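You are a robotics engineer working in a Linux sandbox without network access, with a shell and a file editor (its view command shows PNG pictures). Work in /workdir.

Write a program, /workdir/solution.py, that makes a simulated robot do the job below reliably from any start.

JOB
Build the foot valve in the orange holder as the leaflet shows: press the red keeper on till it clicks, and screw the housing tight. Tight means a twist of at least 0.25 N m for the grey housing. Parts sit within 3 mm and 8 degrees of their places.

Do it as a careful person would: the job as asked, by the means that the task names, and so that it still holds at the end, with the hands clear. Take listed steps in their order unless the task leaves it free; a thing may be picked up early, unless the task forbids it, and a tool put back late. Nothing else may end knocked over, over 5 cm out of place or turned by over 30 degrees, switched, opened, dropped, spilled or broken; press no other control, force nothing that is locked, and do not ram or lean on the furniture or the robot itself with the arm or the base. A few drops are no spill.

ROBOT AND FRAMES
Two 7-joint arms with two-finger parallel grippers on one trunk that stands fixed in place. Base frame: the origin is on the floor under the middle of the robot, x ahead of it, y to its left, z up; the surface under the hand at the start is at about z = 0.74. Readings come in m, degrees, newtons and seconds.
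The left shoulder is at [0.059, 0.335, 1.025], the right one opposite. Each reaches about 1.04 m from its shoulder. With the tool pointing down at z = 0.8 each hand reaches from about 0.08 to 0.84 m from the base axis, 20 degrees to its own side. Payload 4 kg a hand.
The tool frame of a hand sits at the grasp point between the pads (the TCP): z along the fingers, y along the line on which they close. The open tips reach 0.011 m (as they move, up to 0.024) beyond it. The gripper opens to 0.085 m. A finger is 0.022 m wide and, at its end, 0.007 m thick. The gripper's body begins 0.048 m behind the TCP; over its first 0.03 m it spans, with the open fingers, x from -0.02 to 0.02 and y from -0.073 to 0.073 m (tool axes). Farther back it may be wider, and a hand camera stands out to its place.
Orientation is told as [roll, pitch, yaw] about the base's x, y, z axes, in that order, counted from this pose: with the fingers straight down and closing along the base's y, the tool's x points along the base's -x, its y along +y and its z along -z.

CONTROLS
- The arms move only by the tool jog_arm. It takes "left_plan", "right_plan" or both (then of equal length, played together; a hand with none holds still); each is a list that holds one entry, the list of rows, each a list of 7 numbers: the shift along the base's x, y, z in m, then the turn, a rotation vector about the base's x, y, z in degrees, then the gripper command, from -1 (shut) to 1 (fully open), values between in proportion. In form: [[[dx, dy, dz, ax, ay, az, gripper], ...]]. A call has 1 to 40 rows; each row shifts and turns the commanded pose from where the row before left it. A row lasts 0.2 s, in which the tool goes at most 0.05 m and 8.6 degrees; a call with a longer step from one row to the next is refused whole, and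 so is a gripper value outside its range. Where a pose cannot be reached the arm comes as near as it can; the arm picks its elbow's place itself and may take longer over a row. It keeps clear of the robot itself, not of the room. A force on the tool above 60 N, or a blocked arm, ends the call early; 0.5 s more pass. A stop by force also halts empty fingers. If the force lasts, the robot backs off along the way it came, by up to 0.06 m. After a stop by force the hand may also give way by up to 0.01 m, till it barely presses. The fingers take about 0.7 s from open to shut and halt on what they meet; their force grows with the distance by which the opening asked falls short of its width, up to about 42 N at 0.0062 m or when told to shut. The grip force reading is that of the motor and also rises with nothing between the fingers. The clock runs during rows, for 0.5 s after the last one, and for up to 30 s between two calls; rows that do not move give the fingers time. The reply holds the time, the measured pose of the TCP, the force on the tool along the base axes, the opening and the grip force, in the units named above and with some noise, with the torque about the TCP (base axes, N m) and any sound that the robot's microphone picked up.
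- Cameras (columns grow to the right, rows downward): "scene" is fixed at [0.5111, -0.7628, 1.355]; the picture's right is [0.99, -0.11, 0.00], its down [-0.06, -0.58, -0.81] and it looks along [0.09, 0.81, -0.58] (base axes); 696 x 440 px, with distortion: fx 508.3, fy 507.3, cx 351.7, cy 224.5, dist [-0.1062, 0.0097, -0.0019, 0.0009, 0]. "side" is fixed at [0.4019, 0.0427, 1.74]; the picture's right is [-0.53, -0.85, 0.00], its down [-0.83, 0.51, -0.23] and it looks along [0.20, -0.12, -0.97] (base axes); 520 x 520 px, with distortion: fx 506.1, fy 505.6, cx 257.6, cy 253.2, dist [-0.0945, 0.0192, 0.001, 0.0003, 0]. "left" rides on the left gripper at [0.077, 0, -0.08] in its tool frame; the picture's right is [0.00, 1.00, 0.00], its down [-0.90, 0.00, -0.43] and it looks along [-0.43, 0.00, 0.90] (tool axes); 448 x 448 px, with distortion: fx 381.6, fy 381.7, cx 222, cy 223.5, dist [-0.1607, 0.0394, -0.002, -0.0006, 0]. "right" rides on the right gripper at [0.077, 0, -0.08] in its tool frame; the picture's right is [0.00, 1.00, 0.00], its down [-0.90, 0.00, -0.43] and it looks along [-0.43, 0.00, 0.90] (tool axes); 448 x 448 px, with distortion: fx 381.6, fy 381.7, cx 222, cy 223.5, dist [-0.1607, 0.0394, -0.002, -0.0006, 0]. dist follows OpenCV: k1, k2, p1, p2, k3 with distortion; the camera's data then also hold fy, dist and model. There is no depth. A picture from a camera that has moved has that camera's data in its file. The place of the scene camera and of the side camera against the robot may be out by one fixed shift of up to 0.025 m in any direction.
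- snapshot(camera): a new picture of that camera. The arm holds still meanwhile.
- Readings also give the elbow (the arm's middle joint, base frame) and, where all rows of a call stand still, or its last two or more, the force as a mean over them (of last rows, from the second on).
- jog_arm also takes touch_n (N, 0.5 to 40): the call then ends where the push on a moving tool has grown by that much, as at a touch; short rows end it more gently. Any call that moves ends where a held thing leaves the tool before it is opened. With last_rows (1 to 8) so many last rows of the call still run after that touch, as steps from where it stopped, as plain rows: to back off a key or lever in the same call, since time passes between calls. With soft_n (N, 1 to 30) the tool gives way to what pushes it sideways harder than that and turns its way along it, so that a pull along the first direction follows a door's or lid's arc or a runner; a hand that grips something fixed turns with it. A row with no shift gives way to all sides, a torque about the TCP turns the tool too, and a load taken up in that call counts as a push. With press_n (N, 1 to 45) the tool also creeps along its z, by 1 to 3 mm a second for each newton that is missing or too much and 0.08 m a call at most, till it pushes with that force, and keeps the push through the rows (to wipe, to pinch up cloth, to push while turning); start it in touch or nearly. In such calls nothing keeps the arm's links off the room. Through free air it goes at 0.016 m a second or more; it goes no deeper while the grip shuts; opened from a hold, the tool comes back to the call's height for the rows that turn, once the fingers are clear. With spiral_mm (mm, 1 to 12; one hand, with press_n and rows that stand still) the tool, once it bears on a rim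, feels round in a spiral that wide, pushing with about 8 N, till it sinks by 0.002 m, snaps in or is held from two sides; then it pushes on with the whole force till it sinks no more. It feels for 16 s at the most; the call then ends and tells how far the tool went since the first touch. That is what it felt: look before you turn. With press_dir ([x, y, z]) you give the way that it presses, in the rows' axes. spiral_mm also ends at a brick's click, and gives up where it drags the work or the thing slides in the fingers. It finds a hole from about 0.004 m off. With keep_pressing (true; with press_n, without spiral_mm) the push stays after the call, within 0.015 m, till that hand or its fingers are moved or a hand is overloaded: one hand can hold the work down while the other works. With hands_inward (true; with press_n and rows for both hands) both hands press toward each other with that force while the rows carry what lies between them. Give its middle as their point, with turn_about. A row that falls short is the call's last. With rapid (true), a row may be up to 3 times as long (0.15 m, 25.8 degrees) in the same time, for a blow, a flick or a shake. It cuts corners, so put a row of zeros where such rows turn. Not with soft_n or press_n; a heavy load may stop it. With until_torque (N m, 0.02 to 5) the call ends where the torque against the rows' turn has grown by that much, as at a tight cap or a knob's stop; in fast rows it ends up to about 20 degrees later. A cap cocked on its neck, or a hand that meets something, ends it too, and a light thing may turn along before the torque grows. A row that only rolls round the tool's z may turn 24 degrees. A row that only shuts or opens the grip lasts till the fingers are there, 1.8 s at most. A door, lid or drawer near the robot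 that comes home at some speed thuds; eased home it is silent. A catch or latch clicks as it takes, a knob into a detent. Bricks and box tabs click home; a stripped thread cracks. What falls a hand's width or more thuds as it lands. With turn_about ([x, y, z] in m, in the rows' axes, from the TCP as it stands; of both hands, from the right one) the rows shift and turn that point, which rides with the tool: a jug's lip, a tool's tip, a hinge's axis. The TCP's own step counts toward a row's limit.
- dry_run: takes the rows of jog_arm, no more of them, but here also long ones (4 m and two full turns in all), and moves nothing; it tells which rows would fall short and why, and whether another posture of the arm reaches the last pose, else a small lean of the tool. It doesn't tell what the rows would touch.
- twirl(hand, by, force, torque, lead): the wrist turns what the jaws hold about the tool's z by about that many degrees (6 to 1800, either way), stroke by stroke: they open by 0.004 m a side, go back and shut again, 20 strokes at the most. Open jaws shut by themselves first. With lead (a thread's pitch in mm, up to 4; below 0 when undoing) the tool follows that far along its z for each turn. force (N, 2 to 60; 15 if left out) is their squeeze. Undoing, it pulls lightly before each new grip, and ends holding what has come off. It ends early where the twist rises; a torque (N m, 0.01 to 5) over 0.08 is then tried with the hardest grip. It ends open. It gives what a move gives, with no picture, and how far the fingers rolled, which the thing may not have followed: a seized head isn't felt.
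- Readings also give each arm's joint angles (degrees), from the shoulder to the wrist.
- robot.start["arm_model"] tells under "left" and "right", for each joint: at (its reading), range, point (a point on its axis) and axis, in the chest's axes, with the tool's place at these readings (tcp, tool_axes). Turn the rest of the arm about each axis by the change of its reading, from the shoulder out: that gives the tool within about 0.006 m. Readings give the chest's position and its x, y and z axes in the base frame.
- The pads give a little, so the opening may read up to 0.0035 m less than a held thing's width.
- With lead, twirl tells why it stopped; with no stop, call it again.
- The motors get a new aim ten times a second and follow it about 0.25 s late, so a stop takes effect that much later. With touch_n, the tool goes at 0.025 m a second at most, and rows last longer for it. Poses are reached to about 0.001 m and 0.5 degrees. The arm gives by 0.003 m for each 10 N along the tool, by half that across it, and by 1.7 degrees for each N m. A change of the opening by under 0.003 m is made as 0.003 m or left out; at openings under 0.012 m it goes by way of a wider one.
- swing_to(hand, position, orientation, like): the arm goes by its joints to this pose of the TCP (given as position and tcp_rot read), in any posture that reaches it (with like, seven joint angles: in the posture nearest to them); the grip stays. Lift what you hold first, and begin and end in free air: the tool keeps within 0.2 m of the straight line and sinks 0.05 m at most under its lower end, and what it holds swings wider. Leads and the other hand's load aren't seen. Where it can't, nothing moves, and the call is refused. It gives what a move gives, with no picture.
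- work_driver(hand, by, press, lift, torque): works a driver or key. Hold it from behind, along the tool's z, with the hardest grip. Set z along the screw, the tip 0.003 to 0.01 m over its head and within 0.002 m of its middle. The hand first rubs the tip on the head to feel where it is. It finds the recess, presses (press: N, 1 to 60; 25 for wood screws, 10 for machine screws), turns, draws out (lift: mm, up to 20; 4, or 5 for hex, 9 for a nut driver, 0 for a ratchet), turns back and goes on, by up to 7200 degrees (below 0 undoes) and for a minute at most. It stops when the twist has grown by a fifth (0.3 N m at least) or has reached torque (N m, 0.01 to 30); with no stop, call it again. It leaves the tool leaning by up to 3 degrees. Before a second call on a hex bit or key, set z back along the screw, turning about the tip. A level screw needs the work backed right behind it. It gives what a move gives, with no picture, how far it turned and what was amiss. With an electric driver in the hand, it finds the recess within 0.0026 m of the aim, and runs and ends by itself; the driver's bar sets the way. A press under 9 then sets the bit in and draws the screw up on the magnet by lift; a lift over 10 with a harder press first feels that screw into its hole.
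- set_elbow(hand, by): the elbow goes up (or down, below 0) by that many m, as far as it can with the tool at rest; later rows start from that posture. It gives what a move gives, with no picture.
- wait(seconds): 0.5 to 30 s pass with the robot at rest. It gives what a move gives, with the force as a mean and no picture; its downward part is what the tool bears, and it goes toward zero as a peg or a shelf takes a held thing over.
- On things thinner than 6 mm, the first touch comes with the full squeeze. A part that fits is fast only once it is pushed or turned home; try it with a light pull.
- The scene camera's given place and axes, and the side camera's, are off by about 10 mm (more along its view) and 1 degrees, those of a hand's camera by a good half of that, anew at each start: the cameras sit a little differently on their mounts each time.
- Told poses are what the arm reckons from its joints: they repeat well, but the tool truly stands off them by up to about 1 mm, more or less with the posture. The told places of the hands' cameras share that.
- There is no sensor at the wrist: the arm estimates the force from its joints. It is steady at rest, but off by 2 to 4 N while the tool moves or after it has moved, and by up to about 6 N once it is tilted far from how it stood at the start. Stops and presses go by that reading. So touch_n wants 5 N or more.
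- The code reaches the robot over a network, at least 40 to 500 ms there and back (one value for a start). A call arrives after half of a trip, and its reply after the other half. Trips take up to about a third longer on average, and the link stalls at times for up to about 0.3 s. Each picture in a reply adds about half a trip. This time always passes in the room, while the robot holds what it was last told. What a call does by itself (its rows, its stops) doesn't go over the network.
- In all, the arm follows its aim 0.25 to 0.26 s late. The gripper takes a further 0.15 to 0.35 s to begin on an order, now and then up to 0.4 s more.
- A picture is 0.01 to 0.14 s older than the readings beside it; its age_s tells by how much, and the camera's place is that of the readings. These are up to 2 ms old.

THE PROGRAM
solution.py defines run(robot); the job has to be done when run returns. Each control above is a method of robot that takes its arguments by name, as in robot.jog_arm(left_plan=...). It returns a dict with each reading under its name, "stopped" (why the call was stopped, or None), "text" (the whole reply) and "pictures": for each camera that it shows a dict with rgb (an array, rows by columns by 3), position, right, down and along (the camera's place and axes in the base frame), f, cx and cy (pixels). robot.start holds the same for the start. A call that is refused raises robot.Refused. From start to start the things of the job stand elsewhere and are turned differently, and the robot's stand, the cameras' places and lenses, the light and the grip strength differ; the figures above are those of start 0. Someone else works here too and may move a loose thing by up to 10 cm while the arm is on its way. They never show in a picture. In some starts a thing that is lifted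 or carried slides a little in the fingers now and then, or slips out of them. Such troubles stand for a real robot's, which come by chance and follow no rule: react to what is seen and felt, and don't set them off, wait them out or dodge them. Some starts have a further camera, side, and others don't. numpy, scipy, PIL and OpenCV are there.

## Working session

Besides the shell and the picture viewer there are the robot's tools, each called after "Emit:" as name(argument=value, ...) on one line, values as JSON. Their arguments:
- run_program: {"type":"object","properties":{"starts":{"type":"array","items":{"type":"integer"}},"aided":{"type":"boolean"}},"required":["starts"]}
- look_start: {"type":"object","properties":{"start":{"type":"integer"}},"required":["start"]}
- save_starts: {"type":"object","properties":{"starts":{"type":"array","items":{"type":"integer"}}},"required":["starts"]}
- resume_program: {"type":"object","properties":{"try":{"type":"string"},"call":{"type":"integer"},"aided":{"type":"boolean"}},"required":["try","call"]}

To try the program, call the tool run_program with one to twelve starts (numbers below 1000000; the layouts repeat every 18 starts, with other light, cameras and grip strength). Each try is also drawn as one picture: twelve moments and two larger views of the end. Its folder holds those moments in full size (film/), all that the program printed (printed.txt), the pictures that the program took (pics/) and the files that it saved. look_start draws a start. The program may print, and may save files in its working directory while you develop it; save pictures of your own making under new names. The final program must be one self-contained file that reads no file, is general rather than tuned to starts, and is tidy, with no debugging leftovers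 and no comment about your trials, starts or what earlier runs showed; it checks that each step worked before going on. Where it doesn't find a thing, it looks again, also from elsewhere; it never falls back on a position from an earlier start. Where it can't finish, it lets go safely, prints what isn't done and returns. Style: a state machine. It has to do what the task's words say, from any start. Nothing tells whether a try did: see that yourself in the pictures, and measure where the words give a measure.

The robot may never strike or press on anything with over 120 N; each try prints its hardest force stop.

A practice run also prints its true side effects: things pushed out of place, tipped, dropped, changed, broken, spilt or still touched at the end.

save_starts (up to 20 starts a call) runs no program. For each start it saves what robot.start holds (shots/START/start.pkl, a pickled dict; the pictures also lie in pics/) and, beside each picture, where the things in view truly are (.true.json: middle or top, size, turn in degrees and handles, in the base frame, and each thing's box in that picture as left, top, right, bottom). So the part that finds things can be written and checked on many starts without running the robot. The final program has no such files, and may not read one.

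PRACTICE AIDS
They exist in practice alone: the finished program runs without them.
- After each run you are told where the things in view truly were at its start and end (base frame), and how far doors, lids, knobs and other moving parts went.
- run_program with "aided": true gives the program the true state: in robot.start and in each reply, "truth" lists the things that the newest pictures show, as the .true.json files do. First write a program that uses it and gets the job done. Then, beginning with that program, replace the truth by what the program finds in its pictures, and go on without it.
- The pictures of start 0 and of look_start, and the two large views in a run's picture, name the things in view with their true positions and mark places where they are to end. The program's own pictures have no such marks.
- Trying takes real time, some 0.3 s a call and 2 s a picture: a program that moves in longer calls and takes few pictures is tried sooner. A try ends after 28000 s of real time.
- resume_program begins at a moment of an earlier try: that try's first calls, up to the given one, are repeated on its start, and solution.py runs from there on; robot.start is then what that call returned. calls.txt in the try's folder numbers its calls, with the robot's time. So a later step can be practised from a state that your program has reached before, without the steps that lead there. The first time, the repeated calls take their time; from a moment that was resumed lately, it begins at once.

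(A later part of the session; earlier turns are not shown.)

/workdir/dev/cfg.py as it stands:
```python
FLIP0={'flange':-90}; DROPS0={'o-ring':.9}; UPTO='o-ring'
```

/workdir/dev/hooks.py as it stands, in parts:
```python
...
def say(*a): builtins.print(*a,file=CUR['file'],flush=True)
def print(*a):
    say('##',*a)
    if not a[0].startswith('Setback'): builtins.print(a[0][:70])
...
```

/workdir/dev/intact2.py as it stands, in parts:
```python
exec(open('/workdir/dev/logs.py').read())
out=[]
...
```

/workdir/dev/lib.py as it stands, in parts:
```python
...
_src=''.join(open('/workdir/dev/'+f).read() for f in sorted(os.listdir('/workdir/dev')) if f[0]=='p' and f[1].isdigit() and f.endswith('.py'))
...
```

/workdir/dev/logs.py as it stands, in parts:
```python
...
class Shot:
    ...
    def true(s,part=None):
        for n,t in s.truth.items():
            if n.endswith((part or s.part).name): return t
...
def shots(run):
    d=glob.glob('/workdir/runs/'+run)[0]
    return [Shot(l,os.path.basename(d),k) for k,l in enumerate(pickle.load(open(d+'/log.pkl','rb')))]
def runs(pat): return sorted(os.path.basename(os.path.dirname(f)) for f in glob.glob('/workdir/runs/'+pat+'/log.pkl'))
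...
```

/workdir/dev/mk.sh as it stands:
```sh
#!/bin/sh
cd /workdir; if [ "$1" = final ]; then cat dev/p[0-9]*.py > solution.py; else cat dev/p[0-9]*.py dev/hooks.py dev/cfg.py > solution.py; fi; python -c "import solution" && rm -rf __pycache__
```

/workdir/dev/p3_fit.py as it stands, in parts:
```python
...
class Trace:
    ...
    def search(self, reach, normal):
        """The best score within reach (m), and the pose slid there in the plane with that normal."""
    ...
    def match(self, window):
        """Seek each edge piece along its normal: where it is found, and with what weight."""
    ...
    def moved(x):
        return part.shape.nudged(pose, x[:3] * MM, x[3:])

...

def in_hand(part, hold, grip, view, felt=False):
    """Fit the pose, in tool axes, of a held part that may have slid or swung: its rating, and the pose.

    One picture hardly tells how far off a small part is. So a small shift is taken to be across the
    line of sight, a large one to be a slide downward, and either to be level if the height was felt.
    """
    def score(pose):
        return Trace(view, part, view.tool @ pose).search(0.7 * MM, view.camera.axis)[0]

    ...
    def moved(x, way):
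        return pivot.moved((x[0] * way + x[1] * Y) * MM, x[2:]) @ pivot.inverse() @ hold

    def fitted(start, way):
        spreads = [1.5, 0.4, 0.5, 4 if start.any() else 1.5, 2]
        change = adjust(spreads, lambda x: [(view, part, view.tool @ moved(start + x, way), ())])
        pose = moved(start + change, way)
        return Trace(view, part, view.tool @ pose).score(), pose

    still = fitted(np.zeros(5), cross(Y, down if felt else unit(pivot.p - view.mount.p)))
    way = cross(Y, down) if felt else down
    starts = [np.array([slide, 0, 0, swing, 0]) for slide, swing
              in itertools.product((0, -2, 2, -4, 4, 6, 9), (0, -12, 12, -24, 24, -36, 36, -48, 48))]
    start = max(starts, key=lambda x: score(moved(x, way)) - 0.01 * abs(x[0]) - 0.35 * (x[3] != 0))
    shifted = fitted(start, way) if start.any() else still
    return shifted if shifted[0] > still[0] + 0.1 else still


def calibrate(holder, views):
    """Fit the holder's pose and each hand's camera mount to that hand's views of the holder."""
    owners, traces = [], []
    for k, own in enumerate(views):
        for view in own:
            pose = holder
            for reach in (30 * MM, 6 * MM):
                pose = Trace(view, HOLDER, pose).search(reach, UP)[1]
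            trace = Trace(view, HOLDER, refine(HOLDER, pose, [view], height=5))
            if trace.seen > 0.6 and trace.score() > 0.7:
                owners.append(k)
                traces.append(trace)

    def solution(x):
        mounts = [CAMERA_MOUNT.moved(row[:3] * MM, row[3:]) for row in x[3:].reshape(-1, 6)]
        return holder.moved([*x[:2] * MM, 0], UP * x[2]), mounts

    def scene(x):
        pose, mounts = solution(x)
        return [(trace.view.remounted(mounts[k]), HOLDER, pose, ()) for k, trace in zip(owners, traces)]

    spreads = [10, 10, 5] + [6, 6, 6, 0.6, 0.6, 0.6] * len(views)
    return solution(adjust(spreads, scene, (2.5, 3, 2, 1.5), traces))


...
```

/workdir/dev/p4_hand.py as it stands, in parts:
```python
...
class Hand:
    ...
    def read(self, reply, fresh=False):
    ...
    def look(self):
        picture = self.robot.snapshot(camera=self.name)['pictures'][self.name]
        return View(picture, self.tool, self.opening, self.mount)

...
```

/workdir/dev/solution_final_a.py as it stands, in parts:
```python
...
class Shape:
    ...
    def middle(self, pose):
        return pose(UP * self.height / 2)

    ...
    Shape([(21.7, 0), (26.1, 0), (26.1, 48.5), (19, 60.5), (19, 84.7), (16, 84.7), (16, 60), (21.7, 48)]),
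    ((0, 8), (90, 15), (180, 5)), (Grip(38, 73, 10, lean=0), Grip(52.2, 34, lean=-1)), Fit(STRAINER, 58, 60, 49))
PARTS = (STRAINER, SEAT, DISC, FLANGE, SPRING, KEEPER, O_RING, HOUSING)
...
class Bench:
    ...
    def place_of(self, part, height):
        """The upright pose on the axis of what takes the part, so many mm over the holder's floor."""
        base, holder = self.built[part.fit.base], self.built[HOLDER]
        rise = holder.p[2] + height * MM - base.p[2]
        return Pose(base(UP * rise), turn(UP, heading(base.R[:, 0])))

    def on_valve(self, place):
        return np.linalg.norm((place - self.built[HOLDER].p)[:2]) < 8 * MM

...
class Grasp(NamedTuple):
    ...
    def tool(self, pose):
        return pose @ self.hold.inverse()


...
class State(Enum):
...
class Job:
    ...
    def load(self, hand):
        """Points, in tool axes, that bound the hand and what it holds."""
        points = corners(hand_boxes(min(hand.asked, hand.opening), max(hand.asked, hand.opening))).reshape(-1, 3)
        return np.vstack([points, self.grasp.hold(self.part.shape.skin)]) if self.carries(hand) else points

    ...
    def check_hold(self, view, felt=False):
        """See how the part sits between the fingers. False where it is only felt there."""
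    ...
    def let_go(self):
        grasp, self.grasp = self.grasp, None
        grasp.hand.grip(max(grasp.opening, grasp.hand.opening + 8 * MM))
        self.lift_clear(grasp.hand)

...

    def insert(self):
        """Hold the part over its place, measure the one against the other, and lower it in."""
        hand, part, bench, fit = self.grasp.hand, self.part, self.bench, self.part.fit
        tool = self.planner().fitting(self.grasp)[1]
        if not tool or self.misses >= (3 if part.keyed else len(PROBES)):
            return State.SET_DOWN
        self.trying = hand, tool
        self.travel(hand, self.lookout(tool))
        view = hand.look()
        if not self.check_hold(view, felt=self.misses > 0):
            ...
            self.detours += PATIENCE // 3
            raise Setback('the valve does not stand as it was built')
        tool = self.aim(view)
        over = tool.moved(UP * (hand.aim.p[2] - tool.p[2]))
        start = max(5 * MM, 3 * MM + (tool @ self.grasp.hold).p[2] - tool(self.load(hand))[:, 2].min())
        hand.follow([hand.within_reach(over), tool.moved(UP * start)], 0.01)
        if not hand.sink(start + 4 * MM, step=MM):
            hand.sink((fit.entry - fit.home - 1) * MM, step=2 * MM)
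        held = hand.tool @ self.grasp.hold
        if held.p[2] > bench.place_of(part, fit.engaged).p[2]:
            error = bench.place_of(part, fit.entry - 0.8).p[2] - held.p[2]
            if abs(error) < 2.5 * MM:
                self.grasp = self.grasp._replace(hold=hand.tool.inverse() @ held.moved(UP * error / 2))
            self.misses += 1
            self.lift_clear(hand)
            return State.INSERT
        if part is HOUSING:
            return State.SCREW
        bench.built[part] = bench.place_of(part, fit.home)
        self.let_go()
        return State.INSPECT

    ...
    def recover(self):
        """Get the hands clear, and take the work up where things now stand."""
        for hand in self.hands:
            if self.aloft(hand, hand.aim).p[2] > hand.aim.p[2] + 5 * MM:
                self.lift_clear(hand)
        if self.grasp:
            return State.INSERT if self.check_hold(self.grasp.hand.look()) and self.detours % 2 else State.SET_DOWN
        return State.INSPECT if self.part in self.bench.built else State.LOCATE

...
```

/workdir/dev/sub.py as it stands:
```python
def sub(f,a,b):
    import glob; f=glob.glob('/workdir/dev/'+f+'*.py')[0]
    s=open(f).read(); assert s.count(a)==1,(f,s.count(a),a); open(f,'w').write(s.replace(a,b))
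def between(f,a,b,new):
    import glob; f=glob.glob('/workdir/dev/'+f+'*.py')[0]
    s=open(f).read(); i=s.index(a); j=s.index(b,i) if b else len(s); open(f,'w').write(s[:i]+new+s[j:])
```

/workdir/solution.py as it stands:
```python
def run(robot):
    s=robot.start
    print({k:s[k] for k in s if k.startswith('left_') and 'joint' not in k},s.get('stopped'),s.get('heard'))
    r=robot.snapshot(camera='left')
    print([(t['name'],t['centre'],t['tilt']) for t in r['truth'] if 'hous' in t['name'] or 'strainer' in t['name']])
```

```bash
cd /workdir && cat > /tmp/sl.py <<'E'
import glob,re,numpy as np
rows=[];bott=[]
for f in sorted(glob.glob('/workdir/runs/0[34]*/trace.txt'))+sorted(glob.glob('/workdir/runs/029*/trace.txt')):
    part=st=None; w=None
    for l in open(f):
        m=re.match(r'(\S+)/(\w+) call',l)
        if m: part,st=m[1],m[2]
        if part!='housing': continue
        if l.startswith('    plan'): w=l.split()[3]
        d=re.match(r'    in-hand #(\d+) (\S+) \[(.*?)\] \[(.*?)\] err \[(.*?)\] tilt (\S+)',l)
        if d and w=='38':
            v=lambda s:np.array([float(x) for x in s.split()])
            rows.append((f.split('/')[-2],st,d[1],float(d[2]),v(d[3]),v(d[4]),v(d[5]),d[6]))
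        d=re.search(r'sink True.*bottom (\S+)',l)
        if d and st=='INSERT': bott.append(float(d[1]))
print(len(rows),np.percentile([r[6][2] for r in rows],[0,5,50,95,100]))
for r in rows:
    if np.abs(r[4]).max()>1.5 or np.abs(r[5]).max()>3 or abs(r[6][2])>1.5: print(*r)
print(np.sort(bott))
E
python /tmp/sl.py
```

```text
146 [-16.6   -0.8   -0.15   0.6  136.2 ]
033_start0 PICK 192 1.08 [0.  0.2 9.9] [-0.1 -0.6  0.3] [-0.8 -0.   1.3] 1/0
033_start0 INSERT 193 1.06 [-0.1  0.1  6.6] [-0.1  0.1  0.3] [-0.2 -0.4  0.7] 0/1
033_start0 PICK 205 1.08 [-0.1  0.7  4. ] [-0.  -0.6 -0. ] [ 1.3  1.1 -0. ] 1/0
033_start0 RECOVER 214 0.83 [-0.1  0.2 -5.3] [-0.4 -0.5  0.3] [ 1.2 -0.6 -2.3] 1/1
033_start0 RECOVER 215 0.74 [ 0.  -0.1 -2.6] [-0.4  5.1  0.5] [ 1.6 -0.6  1.1] 8/11
033_start0 RECOVER 216 0.43 [ 0.6 -0.1  7. ] [ 0.1  1.5 -0.2] [  1.1 -23.1 -16.6] 4/71
033_start0 SET_DOWN 217 0.72 [ 0.2 -0.2  2.3] [-0.1 50.7  0.7] [ 1.9 -1.1  0.7] 53/70
033_start0 RECOVER 240 0.76 [-0.4  0.1 -0.4] [0.3 1.8 0. ] [-1.5 -0.1 -3.8] 3/1
033_start0 RECOVER 241 0.8 [-0. -0. -0.] [ 0.  -0.3  0.2] [-1.3  0.3 -3.2] 2/1
033_start0 RECOVER 242 0.79 [-0. -0. -0.] [-0.1  0.3  0.1] [-0.8  0.1 -3.5] 2/1
033_start0 RECOVER 243 0.92 [ 0.  -0.  -2.5] [-0.1  0.2  0. ] [-0.7 -0.7 -1.3] 3/1
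034_start235 PICK 87 0.66 [ 0.  -0.1 10.6] [0.2 0.6 0.2] [-0.4  1.4  4.9] 1/0
034_start235 INSERT 88 -0.04 [ 0.  -0.1  0. ] [-0.   0.2  0. ] [-26.7 336.5 136.2] 0/0
037_start251 INSERT 96 1.31 [-0.  -0.2  4.5] [-0.4 -1.1 -0.1] [ 0.1 -0.6  0.2] 1/0
[54.8 55.3 56.5 56.8 57.1 57.1 57.2 57.2 57.2 57.2 57.2 57.2 57.2 57.3
 57.3 57.3 57.4 57.4 57.4 57.4 57.4 57.4 57.4 57.5 57.5 57.5 57.5 57.5
 57.6 57.6 57.6 57.6 57.6 57.6 57.6 57.6 57.6 57.6 57.6 57.7 57.7 57.7
 57.7 57.7 57.7 57.7 57.7 57.7 57.7 57.8 57.8 57.9 57.9 57.9 58.7 61.9
 62.  62.2 62.2 62.2 62.2 62.3 62.4 62.5 62.5 62.5 62.5 62.6 62.7 62.8
 62.8]
```

```bash
cd /workdir && python - <<'E'
exec(open('dev/sub.py').read())
sub('p1',"Fit(STRAINER, 58, 60, 49)","Fit(STRAINER, 58, 61.5, 49)")
sub('p6','''        held = hand.tool @ self.grasp.hold
        if held.p[2] > bench.place_of(part, fit.engaged).p[2]:
''','''        if self.caught():
            return State.SCREW
        held = hand.tool @ self.grasp.hold
        if part is HOUSING or held.p[2] > bench.place_of(part, fit.engaged).p[2]:
''')
sub('p6','''        if part is HOUSING:
            return State.SCREW
        bench.built[part] = bench.place_of(part, fit.home)
        self.let_go()
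''','''        bench.built[part] = bench.place_of(part, fit.home)
        self.let_go()
''')
sub('p6','''    def insert(self):
''','''    def caught(self):
        """Whether the hand holds the housing down on its thread, where lifting it would take the valve along."""
        hand, bench = self.grasp.hand, self.bench
        if self.part is not HOUSING or not bench.on_valve((hand.tool @ self.grasp.hold).p):
            return False
        self.check_hold(hand.look())
        return (hand.tool @ self.grasp.hold).p[2] < bench.place_of(HOUSING, HOUSING.fit.engaged).p[2]

    def insert(self):
''')
sub('p6','''        """Get the hands clear, and take the work up where things now stand."""
''','''        """Get the hands clear, and take the work up where things now stand."""
        if self.grasp and self.caught():
            return State.SCREW
''')
E
cat > /tmp/cfg_h.py <<'E'
_loc=Job.locate
def loc(j):
    if RESUME and j.part is O_RING and O_RING in j.bench.built: j.todo.pop(0); j.detours=0
    return _loc(j)
Job.locate=loc
_aim=Job.aim
def aim(j,view):
    if j.part is HOUSING and not CUR.get('faked'):
        CUR['faked']=1; j.grasp=j.grasp._replace(hold=j.grasp.hold.moved(-UP*FAKE*MM)); say('    FORCED wrong hold',FAKE)
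    return _aim(j,view)
Job.aim=aim
E
for r in 257 249 254; do python - <<E
import pickle
L=pickle.load(open('/workdir/runs/045_start$r/log.pkl','rb')); print($r,len(L)-1,L[-1][0])
E
tail -1 runs/045_start$r/calls.txt; done
(echo "RESUME=('045_start257',-1); FAKE=5.5"; cat /tmp/cfg_h.py) > dev/cfg.py; sh dev/mk.sh
```

```text
257 97 o-ring/INSPECT
508 927.9 s jog_arm
249 85 o-ring/INSPECT
444 751.0 s jog_arm
254 86 o-ring/INSPECT
406 679.1 s jog_arm
```

Emit:
resume_program(try="045_start257", call=508, aided=true)

```text
start 257: the program ran to its end; ended at 1268 s after 127 calls; force stops 0; side effects: none; picture: runs/049_start257/film.png
truly, at the start (base frame, m): blue strainer middle [0.684, 0.029, 0.769], turned 108.0 degrees; stemmed seat middle [0.57, -0.15, 0.764], turned -118.0 degrees; rubber disc middle [0.634, 0.168, 0.761], turned -126.0 degrees; brass flange middle [0.646, -0.056, 0.764], turned -71.0 degrees; steel spring middle [0.697, -0.126, 0.755], turned 106.0 degrees; black o-ring middle [0.678, 0.228, 0.761], turned -126.0 degrees; red keeper middle [0.682, -0.159, 0.764], turned -71.0 degrees; grey housing middle [0.43, -0.033, 0.766], turned -151.0 degrees; short bobbin strip middle [0.656, 0.198, 0.751], turned -126.0 degrees; long bobbin strip middle [0.664, -0.107, 0.751], turned -71.0 degrees; foot valve leaflet middle [0.907, 0.096, 0.873], turned -88.0 degrees
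truly, at the end (base frame, m): blue strainer middle [0.568, 0.05, 0.779], turned 89.0 degrees; stemmed seat middle [0.569, 0.049, 0.826], turned -121.0 degrees; rubber disc middle [0.569, 0.05, 0.816], turned -127.0 degrees; brass flange middle [0.569, 0.049, 0.824], turned -77.0 degrees; steel spring middle [0.569, 0.049, 0.836], turned 105.0 degrees; black o-ring middle [0.568, 0.05, 0.798], turned -116.0 degrees; red keeper middle [0.569, 0.049, 0.85], turned -71.0 degrees; grey housing middle [0.568, 0.05, 0.842], turned 52.0 degrees
The foot valve is built: the keeper has clicked and the housing is tig
```

```bash
cd /workdir && python dev/sum.py '049*'; grep -A22 "wrong hold" runs/049_start257/trace.txt | cut -c1-210; sed -i 's/FAKE=5.5/FAKE=13/' dev/cfg.py; sh dev/mk.sh
```

```text
049_start257 t 1261 | hous: L SV TS L [e1 t90/90] P (l52.2 35/0 φ55) I SD L P (l38 0/0 φ0) I FD SC v
    FORCED wrong hold 5.5
    refine #28 strainer 1.02 moved [ 0.5 -0.3  0. ] at [ 0.6 -0.2  0. ] tilt 0.0 err [-0.1  0.  -0.2] tilt 0/0
    sink True went 0.0 of 9.0 side [-0.  -0.3] bottom 62.9 F [ 0.6 -0.1  0.5]
    in-hand #29 1.30 [-0.1 -0.1  5.5] [ 0.   0.4 -0.3] err [-0.1 -0.5 -0.2] tilt 0/0
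housing/SCREW call 111 t 1101 cpu 23
    twirl 850.0 [0.5689, 0.0534, 0.89] 0.0572
    stop: the twist at the wrist rose to the torque asked for @ [568.6  54.7 887.5]
    twirl 595.0 [0.5686, 0.0547, 0.8875] 0.0572
    stop: the twist at the wrist rose to the torque asked for @ [568.3  54.5 887.7]
    twirl 11.0 [0.5683, 0.0545, 0.8877] 0.0583
housing/INSPECT call 117 t 1256 cpu 24
    refine #31 housing 1.30 moved [-0.1 -0.7  0.6] at [-0.1 -0.6 49.6] tilt 0.1 err [ 0.3 -0.4 -0.1] tilt 0/0
housing/NEXT_PART call 123 t 1261 cpu 24
-/FINISH call 123 t 1261 cpu 24
## The foot valve is built: the keeper has clicked and the housing is tight.
```

Emit:
resume_program(try="045_start257", call=508, aided=true)

```text
start 257: the program ran to its end; ended at 1275 s after 128 calls; force stops 0; side effects: none; picture: runs/050_start257/film.png
truly, at the start (base frame, m): blue strainer middle [0.684, 0.029, 0.769], turned 108.0 degrees; stemmed seat middle [0.57, -0.15, 0.764], turned -118.0 degrees; rubber disc middle [0.634, 0.168, 0.761], turned -126.0 degrees; brass flange middle [0.646, -0.056, 0.764], turned -71.0 degrees; steel spring middle [0.697, -0.126, 0.755], turned 106.0 degrees; black o-ring middle [0.678, 0.228, 0.761], turned -126.0 degrees; red keeper middle [0.682, -0.159, 0.764], turned -71.0 degrees; grey housing middle [0.43, -0.033, 0.766], turned -151.0 degrees; short bobbin strip middle [0.656, 0.198, 0.751], turned -126.0 degrees; long bobbin strip middle [0.664, -0.107, 0.751], turned -71.0 degrees; foot valve leaflet middle [0.907, 0.096, 0.873], turned -88.0 degrees
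truly, at the end (base frame, m): blue strainer middle [0.568, 0.05, 0.779], turned 89.0 degrees; stemmed seat middle [0.568, 0.05, 0.826], turned -121.0 degrees; rubber disc middle [0.569, 0.05, 0.816], turned -128.0 degrees; brass flange middle [0.568, 0.05, 0.824], turned -77.0 degrees; steel spring middle [0.569, 0.049, 0.836], turned 105.0 degrees; black o-ring middle [0.567, 0.05, 0.798], turned -126.0 degrees; red keeper middle [0.568, 0.05, 0.85], turned -70.0 degrees; grey housing middle [0.568, 0.05, 0.842], turned 48.0 degrees
The foot valve is built: the keeper has clicked and the housing is tig
```

```bash
cd /workdir && grep -A14 "wrong hold" runs/050_start257/trace.txt | cut -c1-230
```

```text
    FORCED wrong hold 13
    refine #28 strainer 0.92 moved [ 0.6 -0.5 -0. ] at [ 0.7 -0.4 -0. ] tilt 0.0 err [-0.  -0.2 -0.2] tilt 0/0
    HELD [ 1.  -0.3  7. ] [ 0.1 -0.2  0. ] at [570.4  49.5 893. ] [179.3  -0.7   0. ] F [-1.3 -4.1  9.9] [37.3, 51.7, 1.3, 53.6, -0.6, 74.2, -37.0] time: 1108.1 left_position: [0.3596, 0.4801, 1.0003] left_tcp_rot: [0.1, -0.3, 179
## Setback with the housing: the right arm was held up
housing/RECOVER call 111 t 1108 cpu 23
    in-hand #29 0.74 [-0.1 -0.1  9.5] [-0.1 -0.1  0.3] err [-0.9 -1.5  2.9] tilt 0/0
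housing/SCREW call 112 t 1108 cpu 24
    twirl 860.0 [0.5675, 0.0485, 0.8899] 0.0572
    stop: the twist at the wrist rose to the torque asked for @ [568.1  49.6 887.9]
    twirl 585.0 [0.5681, 0.0496, 0.8879] 0.0572
    stop: the twist at the wrist rose to the torque asked for @ [568.2  49.6 888.4]
    twirl 11.0 [0.5682, 0.0496, 0.8884] 0.0583
housing/INSPECT call 118 t 1261 cpu 24
    refine #31 housing 1.22 moved [-0.4 -2.  -1.3] at [-0.1 -1.4 49.7] tilt 0.6 err [-0.  -1.7  0. ] tilt 1/0
housing/NEXT_PART call 124 t 1266 cpu 24
```

```bash
cd /workdir && cat > /tmp/ih.py <<'E'
exec(open('/workdir/dev/logs.py').read())
old=in_hand
exec(_src[_src.index('def in_hand'):_src.index('def calibrate(holder')].replace("(0, -2, 2, -4, 4, 6, 9)","(0, -2, 2, -4, 4, 6, 9) + (12, 15) * int(part.shape.long)"))
n=0
for r in runs(sys.argv[1]):
    try: S=shots(r)
    except Exception: continue
    for s in S:
        if s.hold and s.part.shape.long and s.state in('PICK','INSERT','SET_DOWN','RECOVER') and s.true():
            a=old(s.part,s.hold,s.grip,s.view); b=in_hand(s.part,s.hold,s.grip,s.view); n+=1
            if np.linalg.norm(a[1].p-b[1].p)>2e-4:
                e=lambda x:(s.part.shape.middle(s.tool@x[1])-s.true()['centre'])*1e3
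                print(r,s.k,s.tag,'%.2f %.2f'%(a[0],b[0]),e(a),e(b))
print(n)
E
(timeout 550 python /tmp/ih.py '0[45]*' > /tmp/a.txt &  timeout 550 python /tmp/ih.py '03[347]*' > /tmp/b.txt; wait); cat /tmp/a.txt /tmp/b.txt
```

```text
050_start257 29 housing/RECOVER 0.74 1.22 [-0.93 -1.48  2.92] [-0.98 -1.61 -0.52]
82
034_start235 87 housing/PICK 0.66 1.24 [-0.37  1.38  4.87] [-0.44  1.74 -1.77]
262
```

```bash
cd /workdir && python - <<'E'
exec(open('dev/sub.py').read())
sub('p3','''    starts = [np.array([slide, 0, 0, swing, 0]) for slide, swing
              in itertools.product((0, -2, 2, -4, 4, 6, 9), (0, -12, 12, -24, 24, -36, 36, -48, 48))]
''','''    slides = (0, -2, 2, -4, 4, 6, 9) + ((12, 15) if part.shape.long else ())
    starts = [np.array([slide, 0, 0, swing, 0])
              for slide, swing in itertools.product(slides, (0, -12, 12, -24, 24, -36, 36, -48, 48))]
''')
E
: > dev/cfg.py; sh dev/mk.sh
```

```text
(no output)
```

Emit:
run_program(starts=[315,6023,400,401,402,403,404,405,406,407,408,409], aided=true)

```text
start 315: the program ran to its end; ended at 1078 s after 542 calls; force stops 0; side effects: none; picture: runs/051_start315/film.png
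truly, at the start (base frame, m): blue strainer middle [0.779, -0.118, 0.769], turned -58.0 degrees; stemmed seat middle [0.742, 0.099, 0.764], turned -23.0 degrees; rubber disc middle [0.686, 0.181, 0.761], turned -92.0 degrees; brass flange middle [0.685, -0.051, 0.764], turned -93.0 degrees; steel spring middle [0.624, -0.134, 0.747], turned 41.0 degrees; black o-ring middle [0.689, 0.256, 0.761], turned -92.0 degrees; red keeper middle [0.68, -0.161, 0.764], turned -93.0 degrees; grey housing middle [0.544, -0.353, 0.766], turned -85.0 degrees; short bobbin strip middle [0.688, 0.218, 0.751], turned -92.0 degrees; long bobbin strip middle [0.682, -0.106, 0.751], turned -93.0 degrees
truly, at the end (base frame, m): blue strainer middle [0.618, 0.05, 0.779], turned -91.0 degrees; stemmed seat middle [0.618, 0.05, 0.826], turned -27.0 degrees; rubber disc middle [0.619, 0.05, 0.816], turned -95.0 degrees; brass flange middle [0.618, 0.05, 0.824], turned -94.0 degrees; steel spring middle [0.619, 0.05, 0.836], turned -139.0 degrees; black o-ring middle [0.619, 0.05, 0.798], turned -92.0 degrees; red keeper middle [0.618, 0.05, 0.85], turned -96.0 degrees; grey housing middle [0.618, 0.05, 0.842], turned 140.0 degrees
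The foot valve is built: the keeper has clicked and the housing is tig

start 6023: the program ran to its end; ended at 841 s after 452 calls; force stops 0; side effects: none; picture: runs/051_start6023/film.png
truly, at the start (base frame, m): blue strainer middle [0.635, 0.331, 0.769], turned -128.0 degrees; stemmed seat middle [0.621, -0.327, 0.764], turned 116.0 degrees; rubber disc middle [0.539, 0.236, 0.761], turned -58.0 degrees; brass flange middle [0.561, -0.115, 0.764], turned -77.0 degrees; steel spring middle [0.605, 0.215, 0.747], turned 19.0 degrees; black o-ring middle [0.499, 0.299, 0.761], turned -58.0 degrees; red keeper middle [0.587, -0.222, 0.764], turned -77.0 degrees; grey housing middle [0.43, -0.134, 0.766], turned 79.0 degrees; long bobbin strip middle [0.574, -0.169, 0.751], turned -77.0 degrees; short bobbin strip middle [0.519, 0.268, 0.751], turned -58.0 degrees; foot valve leaflet middle [0.843, -0.029, 0.873], turned -89.0 degrees
truly, at the end (base frame, m): blue strainer middle [0.568, 0.05, 0.779], turned -152.0 degrees; stemmed seat middle [0.568, 0.05, 0.826], turned 118.0 degrees; rubber disc middle [0.568, 0.05, 0.816], turned -57.0 degrees; brass flange middle [0.568, 0.05, 0.824], turned -78.0 degrees; steel spring middle [0.568, 0.05, 0.836], turned 28.0 degrees; black o-ring middle [0.568, 0.05, 0.798], turned -69.0 degrees; red keeper middle [0.568, 0.05, 0.85], turned 38.0 degrees; grey housing middle [0.568, 0.05, 0.842], turned -70.0 degrees; short bobbin strip middle [0.519, 0.268, 0.751], turned -58.0 degrees
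The foot valve is built: the keeper has clicked and the housing is tig

start 400: the program ran to its end; ended at 827 s after 396 calls; force stops 0; side effects: none; picture: runs/051_start400/film.png
truly, at the start (base frame, m): blue strainer middle [0.732, -0.026, 0.769], turned -24.0 degrees; stemmed seat middle [0.573, -0.444, 0.764], turned -112.0 degrees; rubber disc middle [0.646, 0.075, 0.761], turned -80.0 degrees; brass flange middle [0.673, -0.202, 0.764], turned -96.0 degrees; steel spring middle [0.568, 0.091, 0.747], turned 66.0 degrees; black o-ring middle [0.633, 0.149, 0.761], turned -80.0 degrees; red keeper middle [0.662, -0.312, 0.764], turned -96.0 degrees; grey housing middle [0.398, -0.164, 0.766], turned 64.0 degrees; short bobbin strip middle [0.64, 0.112, 0.751], turned -80.0 degrees; long bobbin strip middle [0.667, -0.257, 0.751], turned -96.0 degrees
truly, at the end (base frame, m): blue strainer middle [0.618, -0.049, 0.779], turned -30.0 degrees; stemmed seat middle [0.618, -0.049, 0.826], turned -152.0 degrees; rubber disc middle [0.618, -0.049, 0.816], turned 10.0 degrees; brass flange middle [0.618, -0.05, 0.824], turned -123.0 degrees; black o-ring middle [0.618, -0.05, 0.798], turned -102.0 degrees; red keeper middle [0.618, -0.049, 0.85], turned -133.0 degrees; grey housing middle [0.618, -0.049, 0.842], turned -164.0 degrees
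The foot valve is built: the keeper has clicked and the housing is tig

start 401: the program ran to its end; ended at 1030 s after 535 calls; force stops 0; side effects: none; picture: runs/051_start401/film.png
truly, at the start (base frame, m): blue strainer middle [0.684, 0.029, 0.769], turned 108.0 degrees; stemmed seat middle [0.57, -0.15, 0.764], turned -118.0 degrees; rubber disc middle [0.633, 0.168, 0.761], turned -126.0 degrees; brass flange middle [0.646, -0.055, 0.764], turned -71.0 degrees; steel spring middle [0.697, -0.125, 0.755], turned 106.0 degrees; black o-ring middle [0.678, 0.228, 0.761], turned -126.0 degrees; red keeper middle [0.682, -0.159, 0.764], turned -71.0 degrees; grey housing middle [0.43, -0.033, 0.766], turned -151.0 degrees; short bobbin strip middle [0.656, 0.198, 0.751], turned -126.0 degrees; long bobbin strip middle [0.664, -0.107, 0.751], turned -71.0 degrees; foot valve leaflet middle [0.907, 0.097, 0.873], turned -88.0 degrees
truly, at the end (base frame, m): blue strainer middle [0.568, 0.05, 0.779], turned 91.0 degrees; stemmed seat middle [0.567, 0.05, 0.826], turned -118.0 degrees; rubber disc middle [0.567, 0.05, 0.816], turned -119.0 degrees; brass flange middle [0.567, 0.05, 0.824], turned -67.0 degrees; steel spring middle [0.567, 0.05, 0.836], turned 110.0 degrees; black o-ring middle [0.568, 0.05, 0.798], turned -121.0 degrees; red keeper middle [0.567, 0.05, 0.85], turned -57.0 degrees; grey housing middle [0.568, 0.05, 0.842], turned 56.0 degrees
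The foot valve is built: the keeper has clicked and the housing is tig

start 402: the program ran to its end; ended at 1082 s after 585 calls; force stops 0; side effects: none; picture: runs/051_start402/film.png
truly, at the start (base frame, m): blue strainer middle [0.58, -0.014, 0.769], turned 107.0 degrees; stemmed seat middle [0.683, -0.259, 0.764], turned 1.0 degrees; rubber disc middle [0.721, 0.243, 0.761], turned -103.0 degrees; brass flange middle [0.708, -0.059, 0.764], turned -103.0 degrees; steel spring middle [0.837, 0.119, 0.747], turned 81.0 degrees; black o-ring middle [0.738, 0.316, 0.761], turned -103.0 degrees; red keeper middle [0.684, -0.166, 0.764], turned -103.0 degrees; grey housing middle [0.849, -0.009, 0.766], turned -89.0 degrees; short bobbin strip middle [0.73, 0.279, 0.751], turned -103.0 degrees; long bobbin strip middle [0.696, -0.112, 0.751], turned -103.0 degrees
truly, at the end (base frame, m): blue strainer middle [0.668, 0.05, 0.779], turned 88.0 degrees; stemmed seat middle [0.669, 0.049, 0.826], turned 28.0 degrees; rubber disc middle [0.669, 0.049, 0.816], turned 15.0 degrees; brass flange middle [0.669, 0.049, 0.824], turned -91.0 degrees; steel spring middle [0.669, 0.048, 0.836], turned -129.0 degrees; black o-ring middle [0.668, 0.05, 0.798], turned -108.0 degrees; red keeper middle [0.669, 0.049, 0.85], turned -31.0 degrees; grey housing middle [0.668, 0.05, 0.842], turned 111.0 degrees
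The foot valve is built: the keeper has clicked and the housing is tig

start 403: the program ran to its end; ended at 926 s after 476 calls; force stops 0; side effects: none; picture: runs/051_start403/film.png
truly, at the start (base frame, m): blue strainer middle [0.595, 0.093, 0.769], turned 93.0 degrees; stemmed seat middle [0.635, -0.422, 0.764], turned 99.0 degrees; rubber disc middle [0.579, 0.186, 0.761], turned -113.0 degrees; brass flange middle [0.595, -0.139, 0.764], turned -68.0 degrees; steel spring middle [0.539, -0.324, 0.747], turned -146.0 degrees; black o-ring middle [0.608, 0.255, 0.761], turned -113.0 degrees; red keeper middle [0.636, -0.241, 0.764], turned -68.0 degrees; grey housing middle [0.479, -0.171, 0.766], turned -71.0 degrees; short bobbin strip middle [0.594, 0.22, 0.751], turned -113.0 degrees; long bobbin strip middle [0.615, -0.19, 0.751], turned -68.0 degrees
truly, at the end (base frame, m): blue strainer middle [0.518, 0.0, 0.779], turned 29.0 degrees; rubber disc middle [0.518, -0.001, 0.816], turned -113.0 degrees; brass flange middle [0.518, -0.001, 0.824], turned -62.0 degrees; steel spring middle [0.518, -0.001, 0.836], turned -150.0 degrees; black o-ring middle [0.519, 0.0, 0.798], turned -115.0 degrees; red keeper middle [0.518, 0.0, 0.85], turned -67.0 degrees; grey housing middle [0.518, 0.0, 0.842], turned 25.0 degrees; short bobbin strip middle [0.594, 0.22, 0.751], turned -113.0 degrees
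The foot valve is built: the keeper has clicked and the housing is tig

start 404: the program ran to its end; ended at 754 s after 389 calls; force stops 0; side effects: none; picture: runs/051_start404/film.png
truly, at the start (base frame, m): blue strainer middle [0.576, 0.031, 0.769], turned 48.0 degrees; stemmed seat middle [0.578, 0.368, 0.764], turned 45.0 degrees; rubber disc middle [0.676, 0.31, 0.761], turned -101.0 degrees; brass flange middle [0.703, 0.048, 0.764], turned -93.0 degrees; steel spring middle [0.652, -0.051, 0.746], turned 88.0 degrees; black o-ring middle [0.69, 0.384, 0.761], turned -101.0 degrees; red keeper middle [0.698, -0.062, 0.764], turned -93.0 degrees; grey housing middle [0.457, 0.083, 0.766], turned 152.0 degrees; short bobbin strip middle [0.683, 0.347, 0.751], turned -101.0 degrees; long bobbin strip middle [0.7, -0.007, 0.751], turned -93.0 degrees
truly, at the end (base frame, m): blue strainer middle [0.618, 0.15, 0.779], turned 28.0 degrees; stemmed seat middle [0.618, 0.15, 0.826], turned 27.0 degrees; rubber disc middle [0.618, 0.151, 0.816], turned -99.0 degrees; brass flange middle [0.618, 0.151, 0.824], turned -88.0 degrees; steel spring middle [0.619, 0.151, 0.836], turned 60.0 degrees; black o-ring middle [0.618, 0.15, 0.798], turned -97.0 degrees; red keeper middle [0.618, 0.15, 0.85], turned -110.0 degrees; grey housing middle [0.618, 0.15, 0.842], turned -78.0 degrees; short bobbin strip middle [0.683, 0.347, 0.751], turned -101.0 degrees
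The foot valve is built: the keeper has clicked and the housing is tig

start 405: the program ran to its end; ended at 741 s after 394 calls; force stops 0; side effects: none; picture: runs/051_start405/film.png
truly, at the start (base frame, m): blue strainer middle [0.779, -0.117, 0.769], turned -58.0 degrees; stemmed seat middle [0.742, 0.1, 0.764], turned -23.0 degrees; rubber disc middle [0.686, 0.181, 0.761], turned -92.0 degrees; brass flange middle [0.685, -0.05, 0.764], turned -93.0 degrees; steel spring middle [0.624, -0.134, 0.747], turned 41.0 degrees; black o-ring middle [0.689, 0.256, 0.761], turned -92.0 degrees; red keeper middle [0.68, -0.16, 0.764], turned -93.0 degrees; grey housing middle [0.544, -0.353, 0.766], turned -85.0 degrees; short bobbin strip middle [0.687, 0.219, 0.751], turned -92.0 degrees; long bobbin strip middle [0.682, -0.105, 0.751], turned -93.0 degrees
truly, at the end (base frame, m): blue strainer middle [0.618, 0.05, 0.779], turned -29.0 degrees; stemmed seat middle [0.618, 0.05, 0.826], turned -29.0 degrees; rubber disc middle [0.618, 0.05, 0.816], turned -88.0 degrees; brass flange middle [0.618, 0.05, 0.824], turned -88.0 degrees; steel spring middle [0.619, 0.049, 0.836], turned 33.0 degrees; black o-ring middle [0.617, 0.05, 0.798], turned -87.0 degrees; red keeper middle [0.618, 0.05, 0.85], turned -101.0 degrees; grey housing middle [0.618, 0.05, 0.842], turned 145.0 degrees
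The foot valve is built: the keeper has clicked and the housing is tig

start 406: the program ran to its end; ended at 863 s after 434 calls; force stops 0; side effects: none; picture: runs/051_start406/film.png
truly, at the start (base frame, m): blue strainer middle [0.583, 0.335, 0.769], turned -24.0 degrees; stemmed seat middle [0.593, 0.159, 0.764], turned 34.0 degrees; rubber disc middle [0.714, 0.125, 0.761], turned -81.0 degrees; brass flange middle [0.75, -0.101, 0.764], turned -114.0 degrees; steel spring middle [0.751, -0.001, 0.747], turned -30.0 degrees; black o-ring middle [0.702, 0.199, 0.761], turned -81.0 degrees; red keeper middle [0.706, -0.202, 0.764], turned -114.0 degrees; grey housing middle [0.539, -0.112, 0.766], turned -178.0 degrees; long bobbin strip middle [0.728, -0.152, 0.751], turned -114.0 degrees; short bobbin strip middle [0.708, 0.162, 0.751], turned -81.0 degrees
truly, at the end (base frame, m): blue strainer middle [0.618, 0.05, 0.779], turned -32.0 degrees; stemmed seat middle [0.618, 0.05, 0.826], turned 29.0 degrees; rubber disc middle [0.618, 0.05, 0.816], turned -79.0 degrees; brass flange middle [0.618, 0.051, 0.824], turned -117.0 degrees; steel spring middle [0.619, 0.05, 0.836], turned -29.0 degrees; black o-ring middle [0.619, 0.05, 0.798], turned -96.0 degrees; red keeper middle [0.618, 0.05, 0.85], turned -110.0 degrees; grey housing middle [0.618, 0.05, 0.842], turned 51.0 degrees
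The foot valve is built: the keeper has clicked and the housing is tig

start 407: the program ran to its end; ended at 740 s after 401 calls; force stops 0; side effects: none; picture: runs/051_start407/film.png
truly, at the start (base frame, m): blue strainer middle [0.635, 0.33, 0.769], turned -128.0 degrees; stemmed seat middle [0.621, -0.328, 0.764], turned 116.0 degrees; rubber disc middle [0.539, 0.236, 0.761], turned -58.0 degrees; brass flange middle [0.561, -0.115, 0.764], turned -77.0 degrees; steel spring middle [0.605, 0.215, 0.747], turned 19.0 degrees; black o-ring middle [0.499, 0.299, 0.761], turned -58.0 degrees; red keeper middle [0.586, -0.222, 0.764], turned -77.0 degrees; grey housing middle [0.43, -0.134, 0.766], turned 79.0 degrees; long bobbin strip middle [0.574, -0.169, 0.751], turned -77.0 degrees; short bobbin strip middle [0.519, 0.268, 0.751], turned -58.0 degrees; foot valve leaflet middle [0.843, -0.03, 0.873], turned -89.0 degrees
truly, at the end (base frame, m): blue strainer middle [0.568, 0.05, 0.779], turned -150.0 degrees; stemmed seat middle [0.568, 0.049, 0.826], turned 120.0 degrees; rubber disc middle [0.568, 0.049, 0.816], turned -54.0 degrees; brass flange middle [0.568, 0.049, 0.824], turned -73.0 degrees; black o-ring middle [0.568, 0.05, 0.798], turned -59.0 degrees; red keeper middle [0.568, 0.049, 0.85], turned -73.0 degrees; grey housing middle [0.568, 0.05, 0.842], turned -66.0 degrees; short bobbin strip middle [0.519, 0.268, 0.751], turned -58.0 degrees
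The foot valve is built: the keeper has clicked and the housing is tig

start 408: the program ran to its end; ended at 941 s after 477 calls; force stops 0; side effects: none; picture: runs/051_start408/film.png
truly, at the start (base frame, m): blue strainer middle [0.432, 0.057, 0.769], turned 11.0 degrees; stemmed seat middle [0.526, 0.181, 0.764], turned -21.0 degrees; rubber disc middle [0.654, 0.226, 0.761], turned -97.0 degrees; brass flange middle [0.645, -0.128, 0.764], turned -103.0 degrees; steel spring middle [0.709, -0.048, 0.747], turned 111.0 degrees; black o-ring middle [0.663, 0.3, 0.761], turned -97.0 degrees; red keeper middle [0.621, -0.235, 0.764], turned -103.0 degrees; grey housing middle [0.697, -0.35, 0.766], turned 176.0 degrees; short bobbin strip middle [0.658, 0.263, 0.751], turned -97.0 degrees; long bobbin strip middle [0.633, -0.181, 0.751], turned -103.0 degrees; foot valve leaflet middle [0.878, 0.144, 0.873], turned -85.0 degrees
truly, at the end (base frame, m): blue strainer middle [0.568, 0.05, 0.779], turned 30.0 degrees; stemmed seat middle [0.568, 0.05, 0.826], turned -29.0 degrees; rubber disc middle [0.568, 0.049, 0.816], turned -94.0 degrees; brass flange middle [0.569, 0.049, 0.824], turned -101.0 degrees; black o-ring middle [0.568, 0.049, 0.798], turned -93.0 degrees; red keeper middle [0.568, 0.05, 0.85], turned -101.0 degrees; grey housing middle [0.568, 0.05, 0.842], turned 91.0 degrees; short bobbin strip middle [0.659, 0.262, 0.751], turned -97.0 degrees
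The foot valve is built: the keeper has clicked and the housing is tig

start 409: the program ran to its end; ended at 774 s after 400 calls; force stops 0; side effects: none; picture: runs/051_start409/film.png
truly, at the start (base frame, m): blue strainer middle [0.39, -0.032, 0.769], turned 90.0 degrees; stemmed seat middle [0.62, -0.02, 0.764], turned 158.0 degrees; rubber disc middle [0.586, 0.128, 0.761], turned -79.0 degrees; brass flange middle [0.598, -0.16, 0.764], turned -71.0 degrees; steel spring middle [0.57, -0.357, 0.747], turned 163.0 degrees; black o-ring middle [0.571, 0.202, 0.761], turned -79.0 degrees; red keeper middle [0.634, -0.264, 0.764], turned -71.0 degrees; grey housing middle [0.444, -0.154, 0.766], turned 78.0 degrees; long bobbin strip middle [0.616, -0.212, 0.751], turned -71.0 degrees; short bobbin strip middle [0.579, 0.165, 0.751], turned -79.0 degrees; foot valve leaflet middle [0.851, -0.089, 0.873], turned -99.0 degrees
truly, at the end (base frame, m): blue strainer middle [0.518, 0.0, 0.779], turned 90.0 degrees; stemmed seat middle [0.518, 0.0, 0.826], turned 160.0 degrees; rubber disc middle [0.518, 0.001, 0.816], turned -78.0 degrees; brass flange middle [0.518, 0.0, 0.824], turned -70.0 degrees; steel spring middle [0.518, 0.001, 0.836], turned 160.0 degrees; black o-ring middle [0.518, 0.0, 0.798], turned -78.0 degrees; red keeper middle [0.518, 0.0, 0.85], turned -69.0 degrees; grey housing middle [0.518, 0.0, 0.842], turned 174.0 degrees
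The foot valve is built: the keeper has clicked and the housing is tig
```

```bash
cd /workdir; sh dev/mk.sh final; cp solution.py dev/solution_final_b.py; python dev/sum.py '051*' | cut -c1-700
```

```text
051_start315 t 1071 | stra: SV CAL TS L P (r40.6 -10/0 φ10) <slipped from fingers> L [e1 t82/82] [e1 t82/82] P (l39.8 10/29 φ70) I SD L [e1 t82/82] [e1 t82/82] P (r51 37/0 φ45) I SD L P (l40.6 0/0 φ0) I <slipped from fingers> L [e1 t82/82] [e1 t82/82] P (r51 37/0 φ45) I SD L P (l40.6 0/0 φ0) I v | spri: L P (r12 0/0 φ0) <slipped from fingers> L [e0 t90/90] P (l12 -15/0 φ75) I v | hous: L [e2 t90/90] P (r52.2 35/0 φ55) I SD L P (l38 0/0 φ0) I SC v
051_start400 t 819 | hous: L [e2 t90/90] P (l52.2 35/0 φ55) I SD L P (r38 0/0 φ0) I SC v
051_start401 t 1024 | keep: L P (r17.8 0/0 φ0) I <slipped from fingers> L [e1 t180/180] P (r17.8 5/0 φ175) I SD L [e1 t180/180] P (r17.8 -45/0 φ135) I SD L [e1 t90/90] P (r17.8 -10/0 φ80) I I I v C | o-ri: L P (l49.6 0/0 φ0) <fingers get no hold on it> L P (l49.6 0/0 φ0) I v | hous: L [e1 t90/90] P (l52.2 35/0 φ55) I SD L P (l38 0/0 φ0) I SC v
051_start402 t 1074 | spri: L P (l12 -20/0 φ20) I <slipped from fingers> L P (r12 -15/0 φ15) I v | keep: L P (r17.8 -10/0 φ10) I <slipped from fingers> L none none <is not where seemed to be> L SV TS L [e2 t90/90] P (l17.8 -10/0 φ80) I <slipped from fingers> L P (l17.8 0/0 φ0) I I I I v C | hous: L [e2 t90/90] P (r52.2 30/-30 φ60) I SD L P (l38 0/0 φ0) I SC v
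051_start403 t 919 | stra: SV CAL TS L P (l40.6 0/0 φ0) I <slipped from fingers> L [e0 t82/82] [e1 t82/82] P (l51 -42/0 φ40) I SD L P (r40.6 0/0 φ0) I v | seat: L P (r6 0/0 φ0) <slipped from fingers> L P (r6 0/0 φ0) I v | hous: L [e1 t90/90] P (r52.2 35/0 φ55) <slipped from fingers> L [e1 t90/90] P (r52.2 -45/0 φ45) I SD L P (l38 0/0 φ0) I SC v
051_start404 t 747 | stra: SV CAL TS L [e3 t0/0] P (l40.6 0/0 φ0) I v | spri: L [e1 t90/90] P (r12 0/0 φ90) I v | hous: L [e1 t90/90] P (r52.2 35/0 φ55) I SD L P (l38 0/0 φ0) I SC v
051_start405 t 733 | hous: L [e1 t90/90] P (r52.2 35/0 φ55) I SD L P (l38 0/0 φ0) I SC v
051_start406 t 856 | o-ri: L P (l49.6 0/0 φ0) I v <is not fast in its place> L [e0 t17/17] P (l49.6 -16/-4 φ0) <is not between fingers> v | hous: L [e1 t90/90] P (l52.2 35/0 φ55) I SD L P (l38 0/0 φ0) I SC v
051_start407 t 733 | hous: L none [e1 t90/90] [e1 t90/90] P (r52.2 35/0 φ55) I SD L P (l38 0/0 φ0) I SC v
051_start408 t 933 | o-ri: L P (l49.6 0/0 φ0) <is not between fingers> L P (l49.6 0/0 φ0) I v | hous: L [e0 t90/90] P (r52.2 25/-15 φ65) <is not where was> L [e4 t90/90] [e1 t90/90] P (r52.2 35/0 φ55) I SD <slipped from fingers> L [e1 t90/90] [e1 t90/90] P (r52.2 25/0 φ65) I SD L P (l38 0/0 φ0) I SC v
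051_start409 t 768 | stra: SV CAL TS L P (r40.6 0/0 φ0) <is not where was> L P (l40.6 0/0 φ0) I v | hous: L [e1 t90/90] P (l52.2 25/0 φ65) I SD L P (r38 0/0 φ0) I SC v
051_start6023 t 834 | keep: L P (r17.8 0/0 φ0) I <slipped from fingers> L [e0 t180/180] [e1 t180/180] P (r17.8 30/0 φ150) I SD L P (r17.8 0/0 φ0) I v C | hous: L [e0 t90/90] P (r52.2 35/0 φ55) I SD L P (l38 0/0 φ0) I SC v
```

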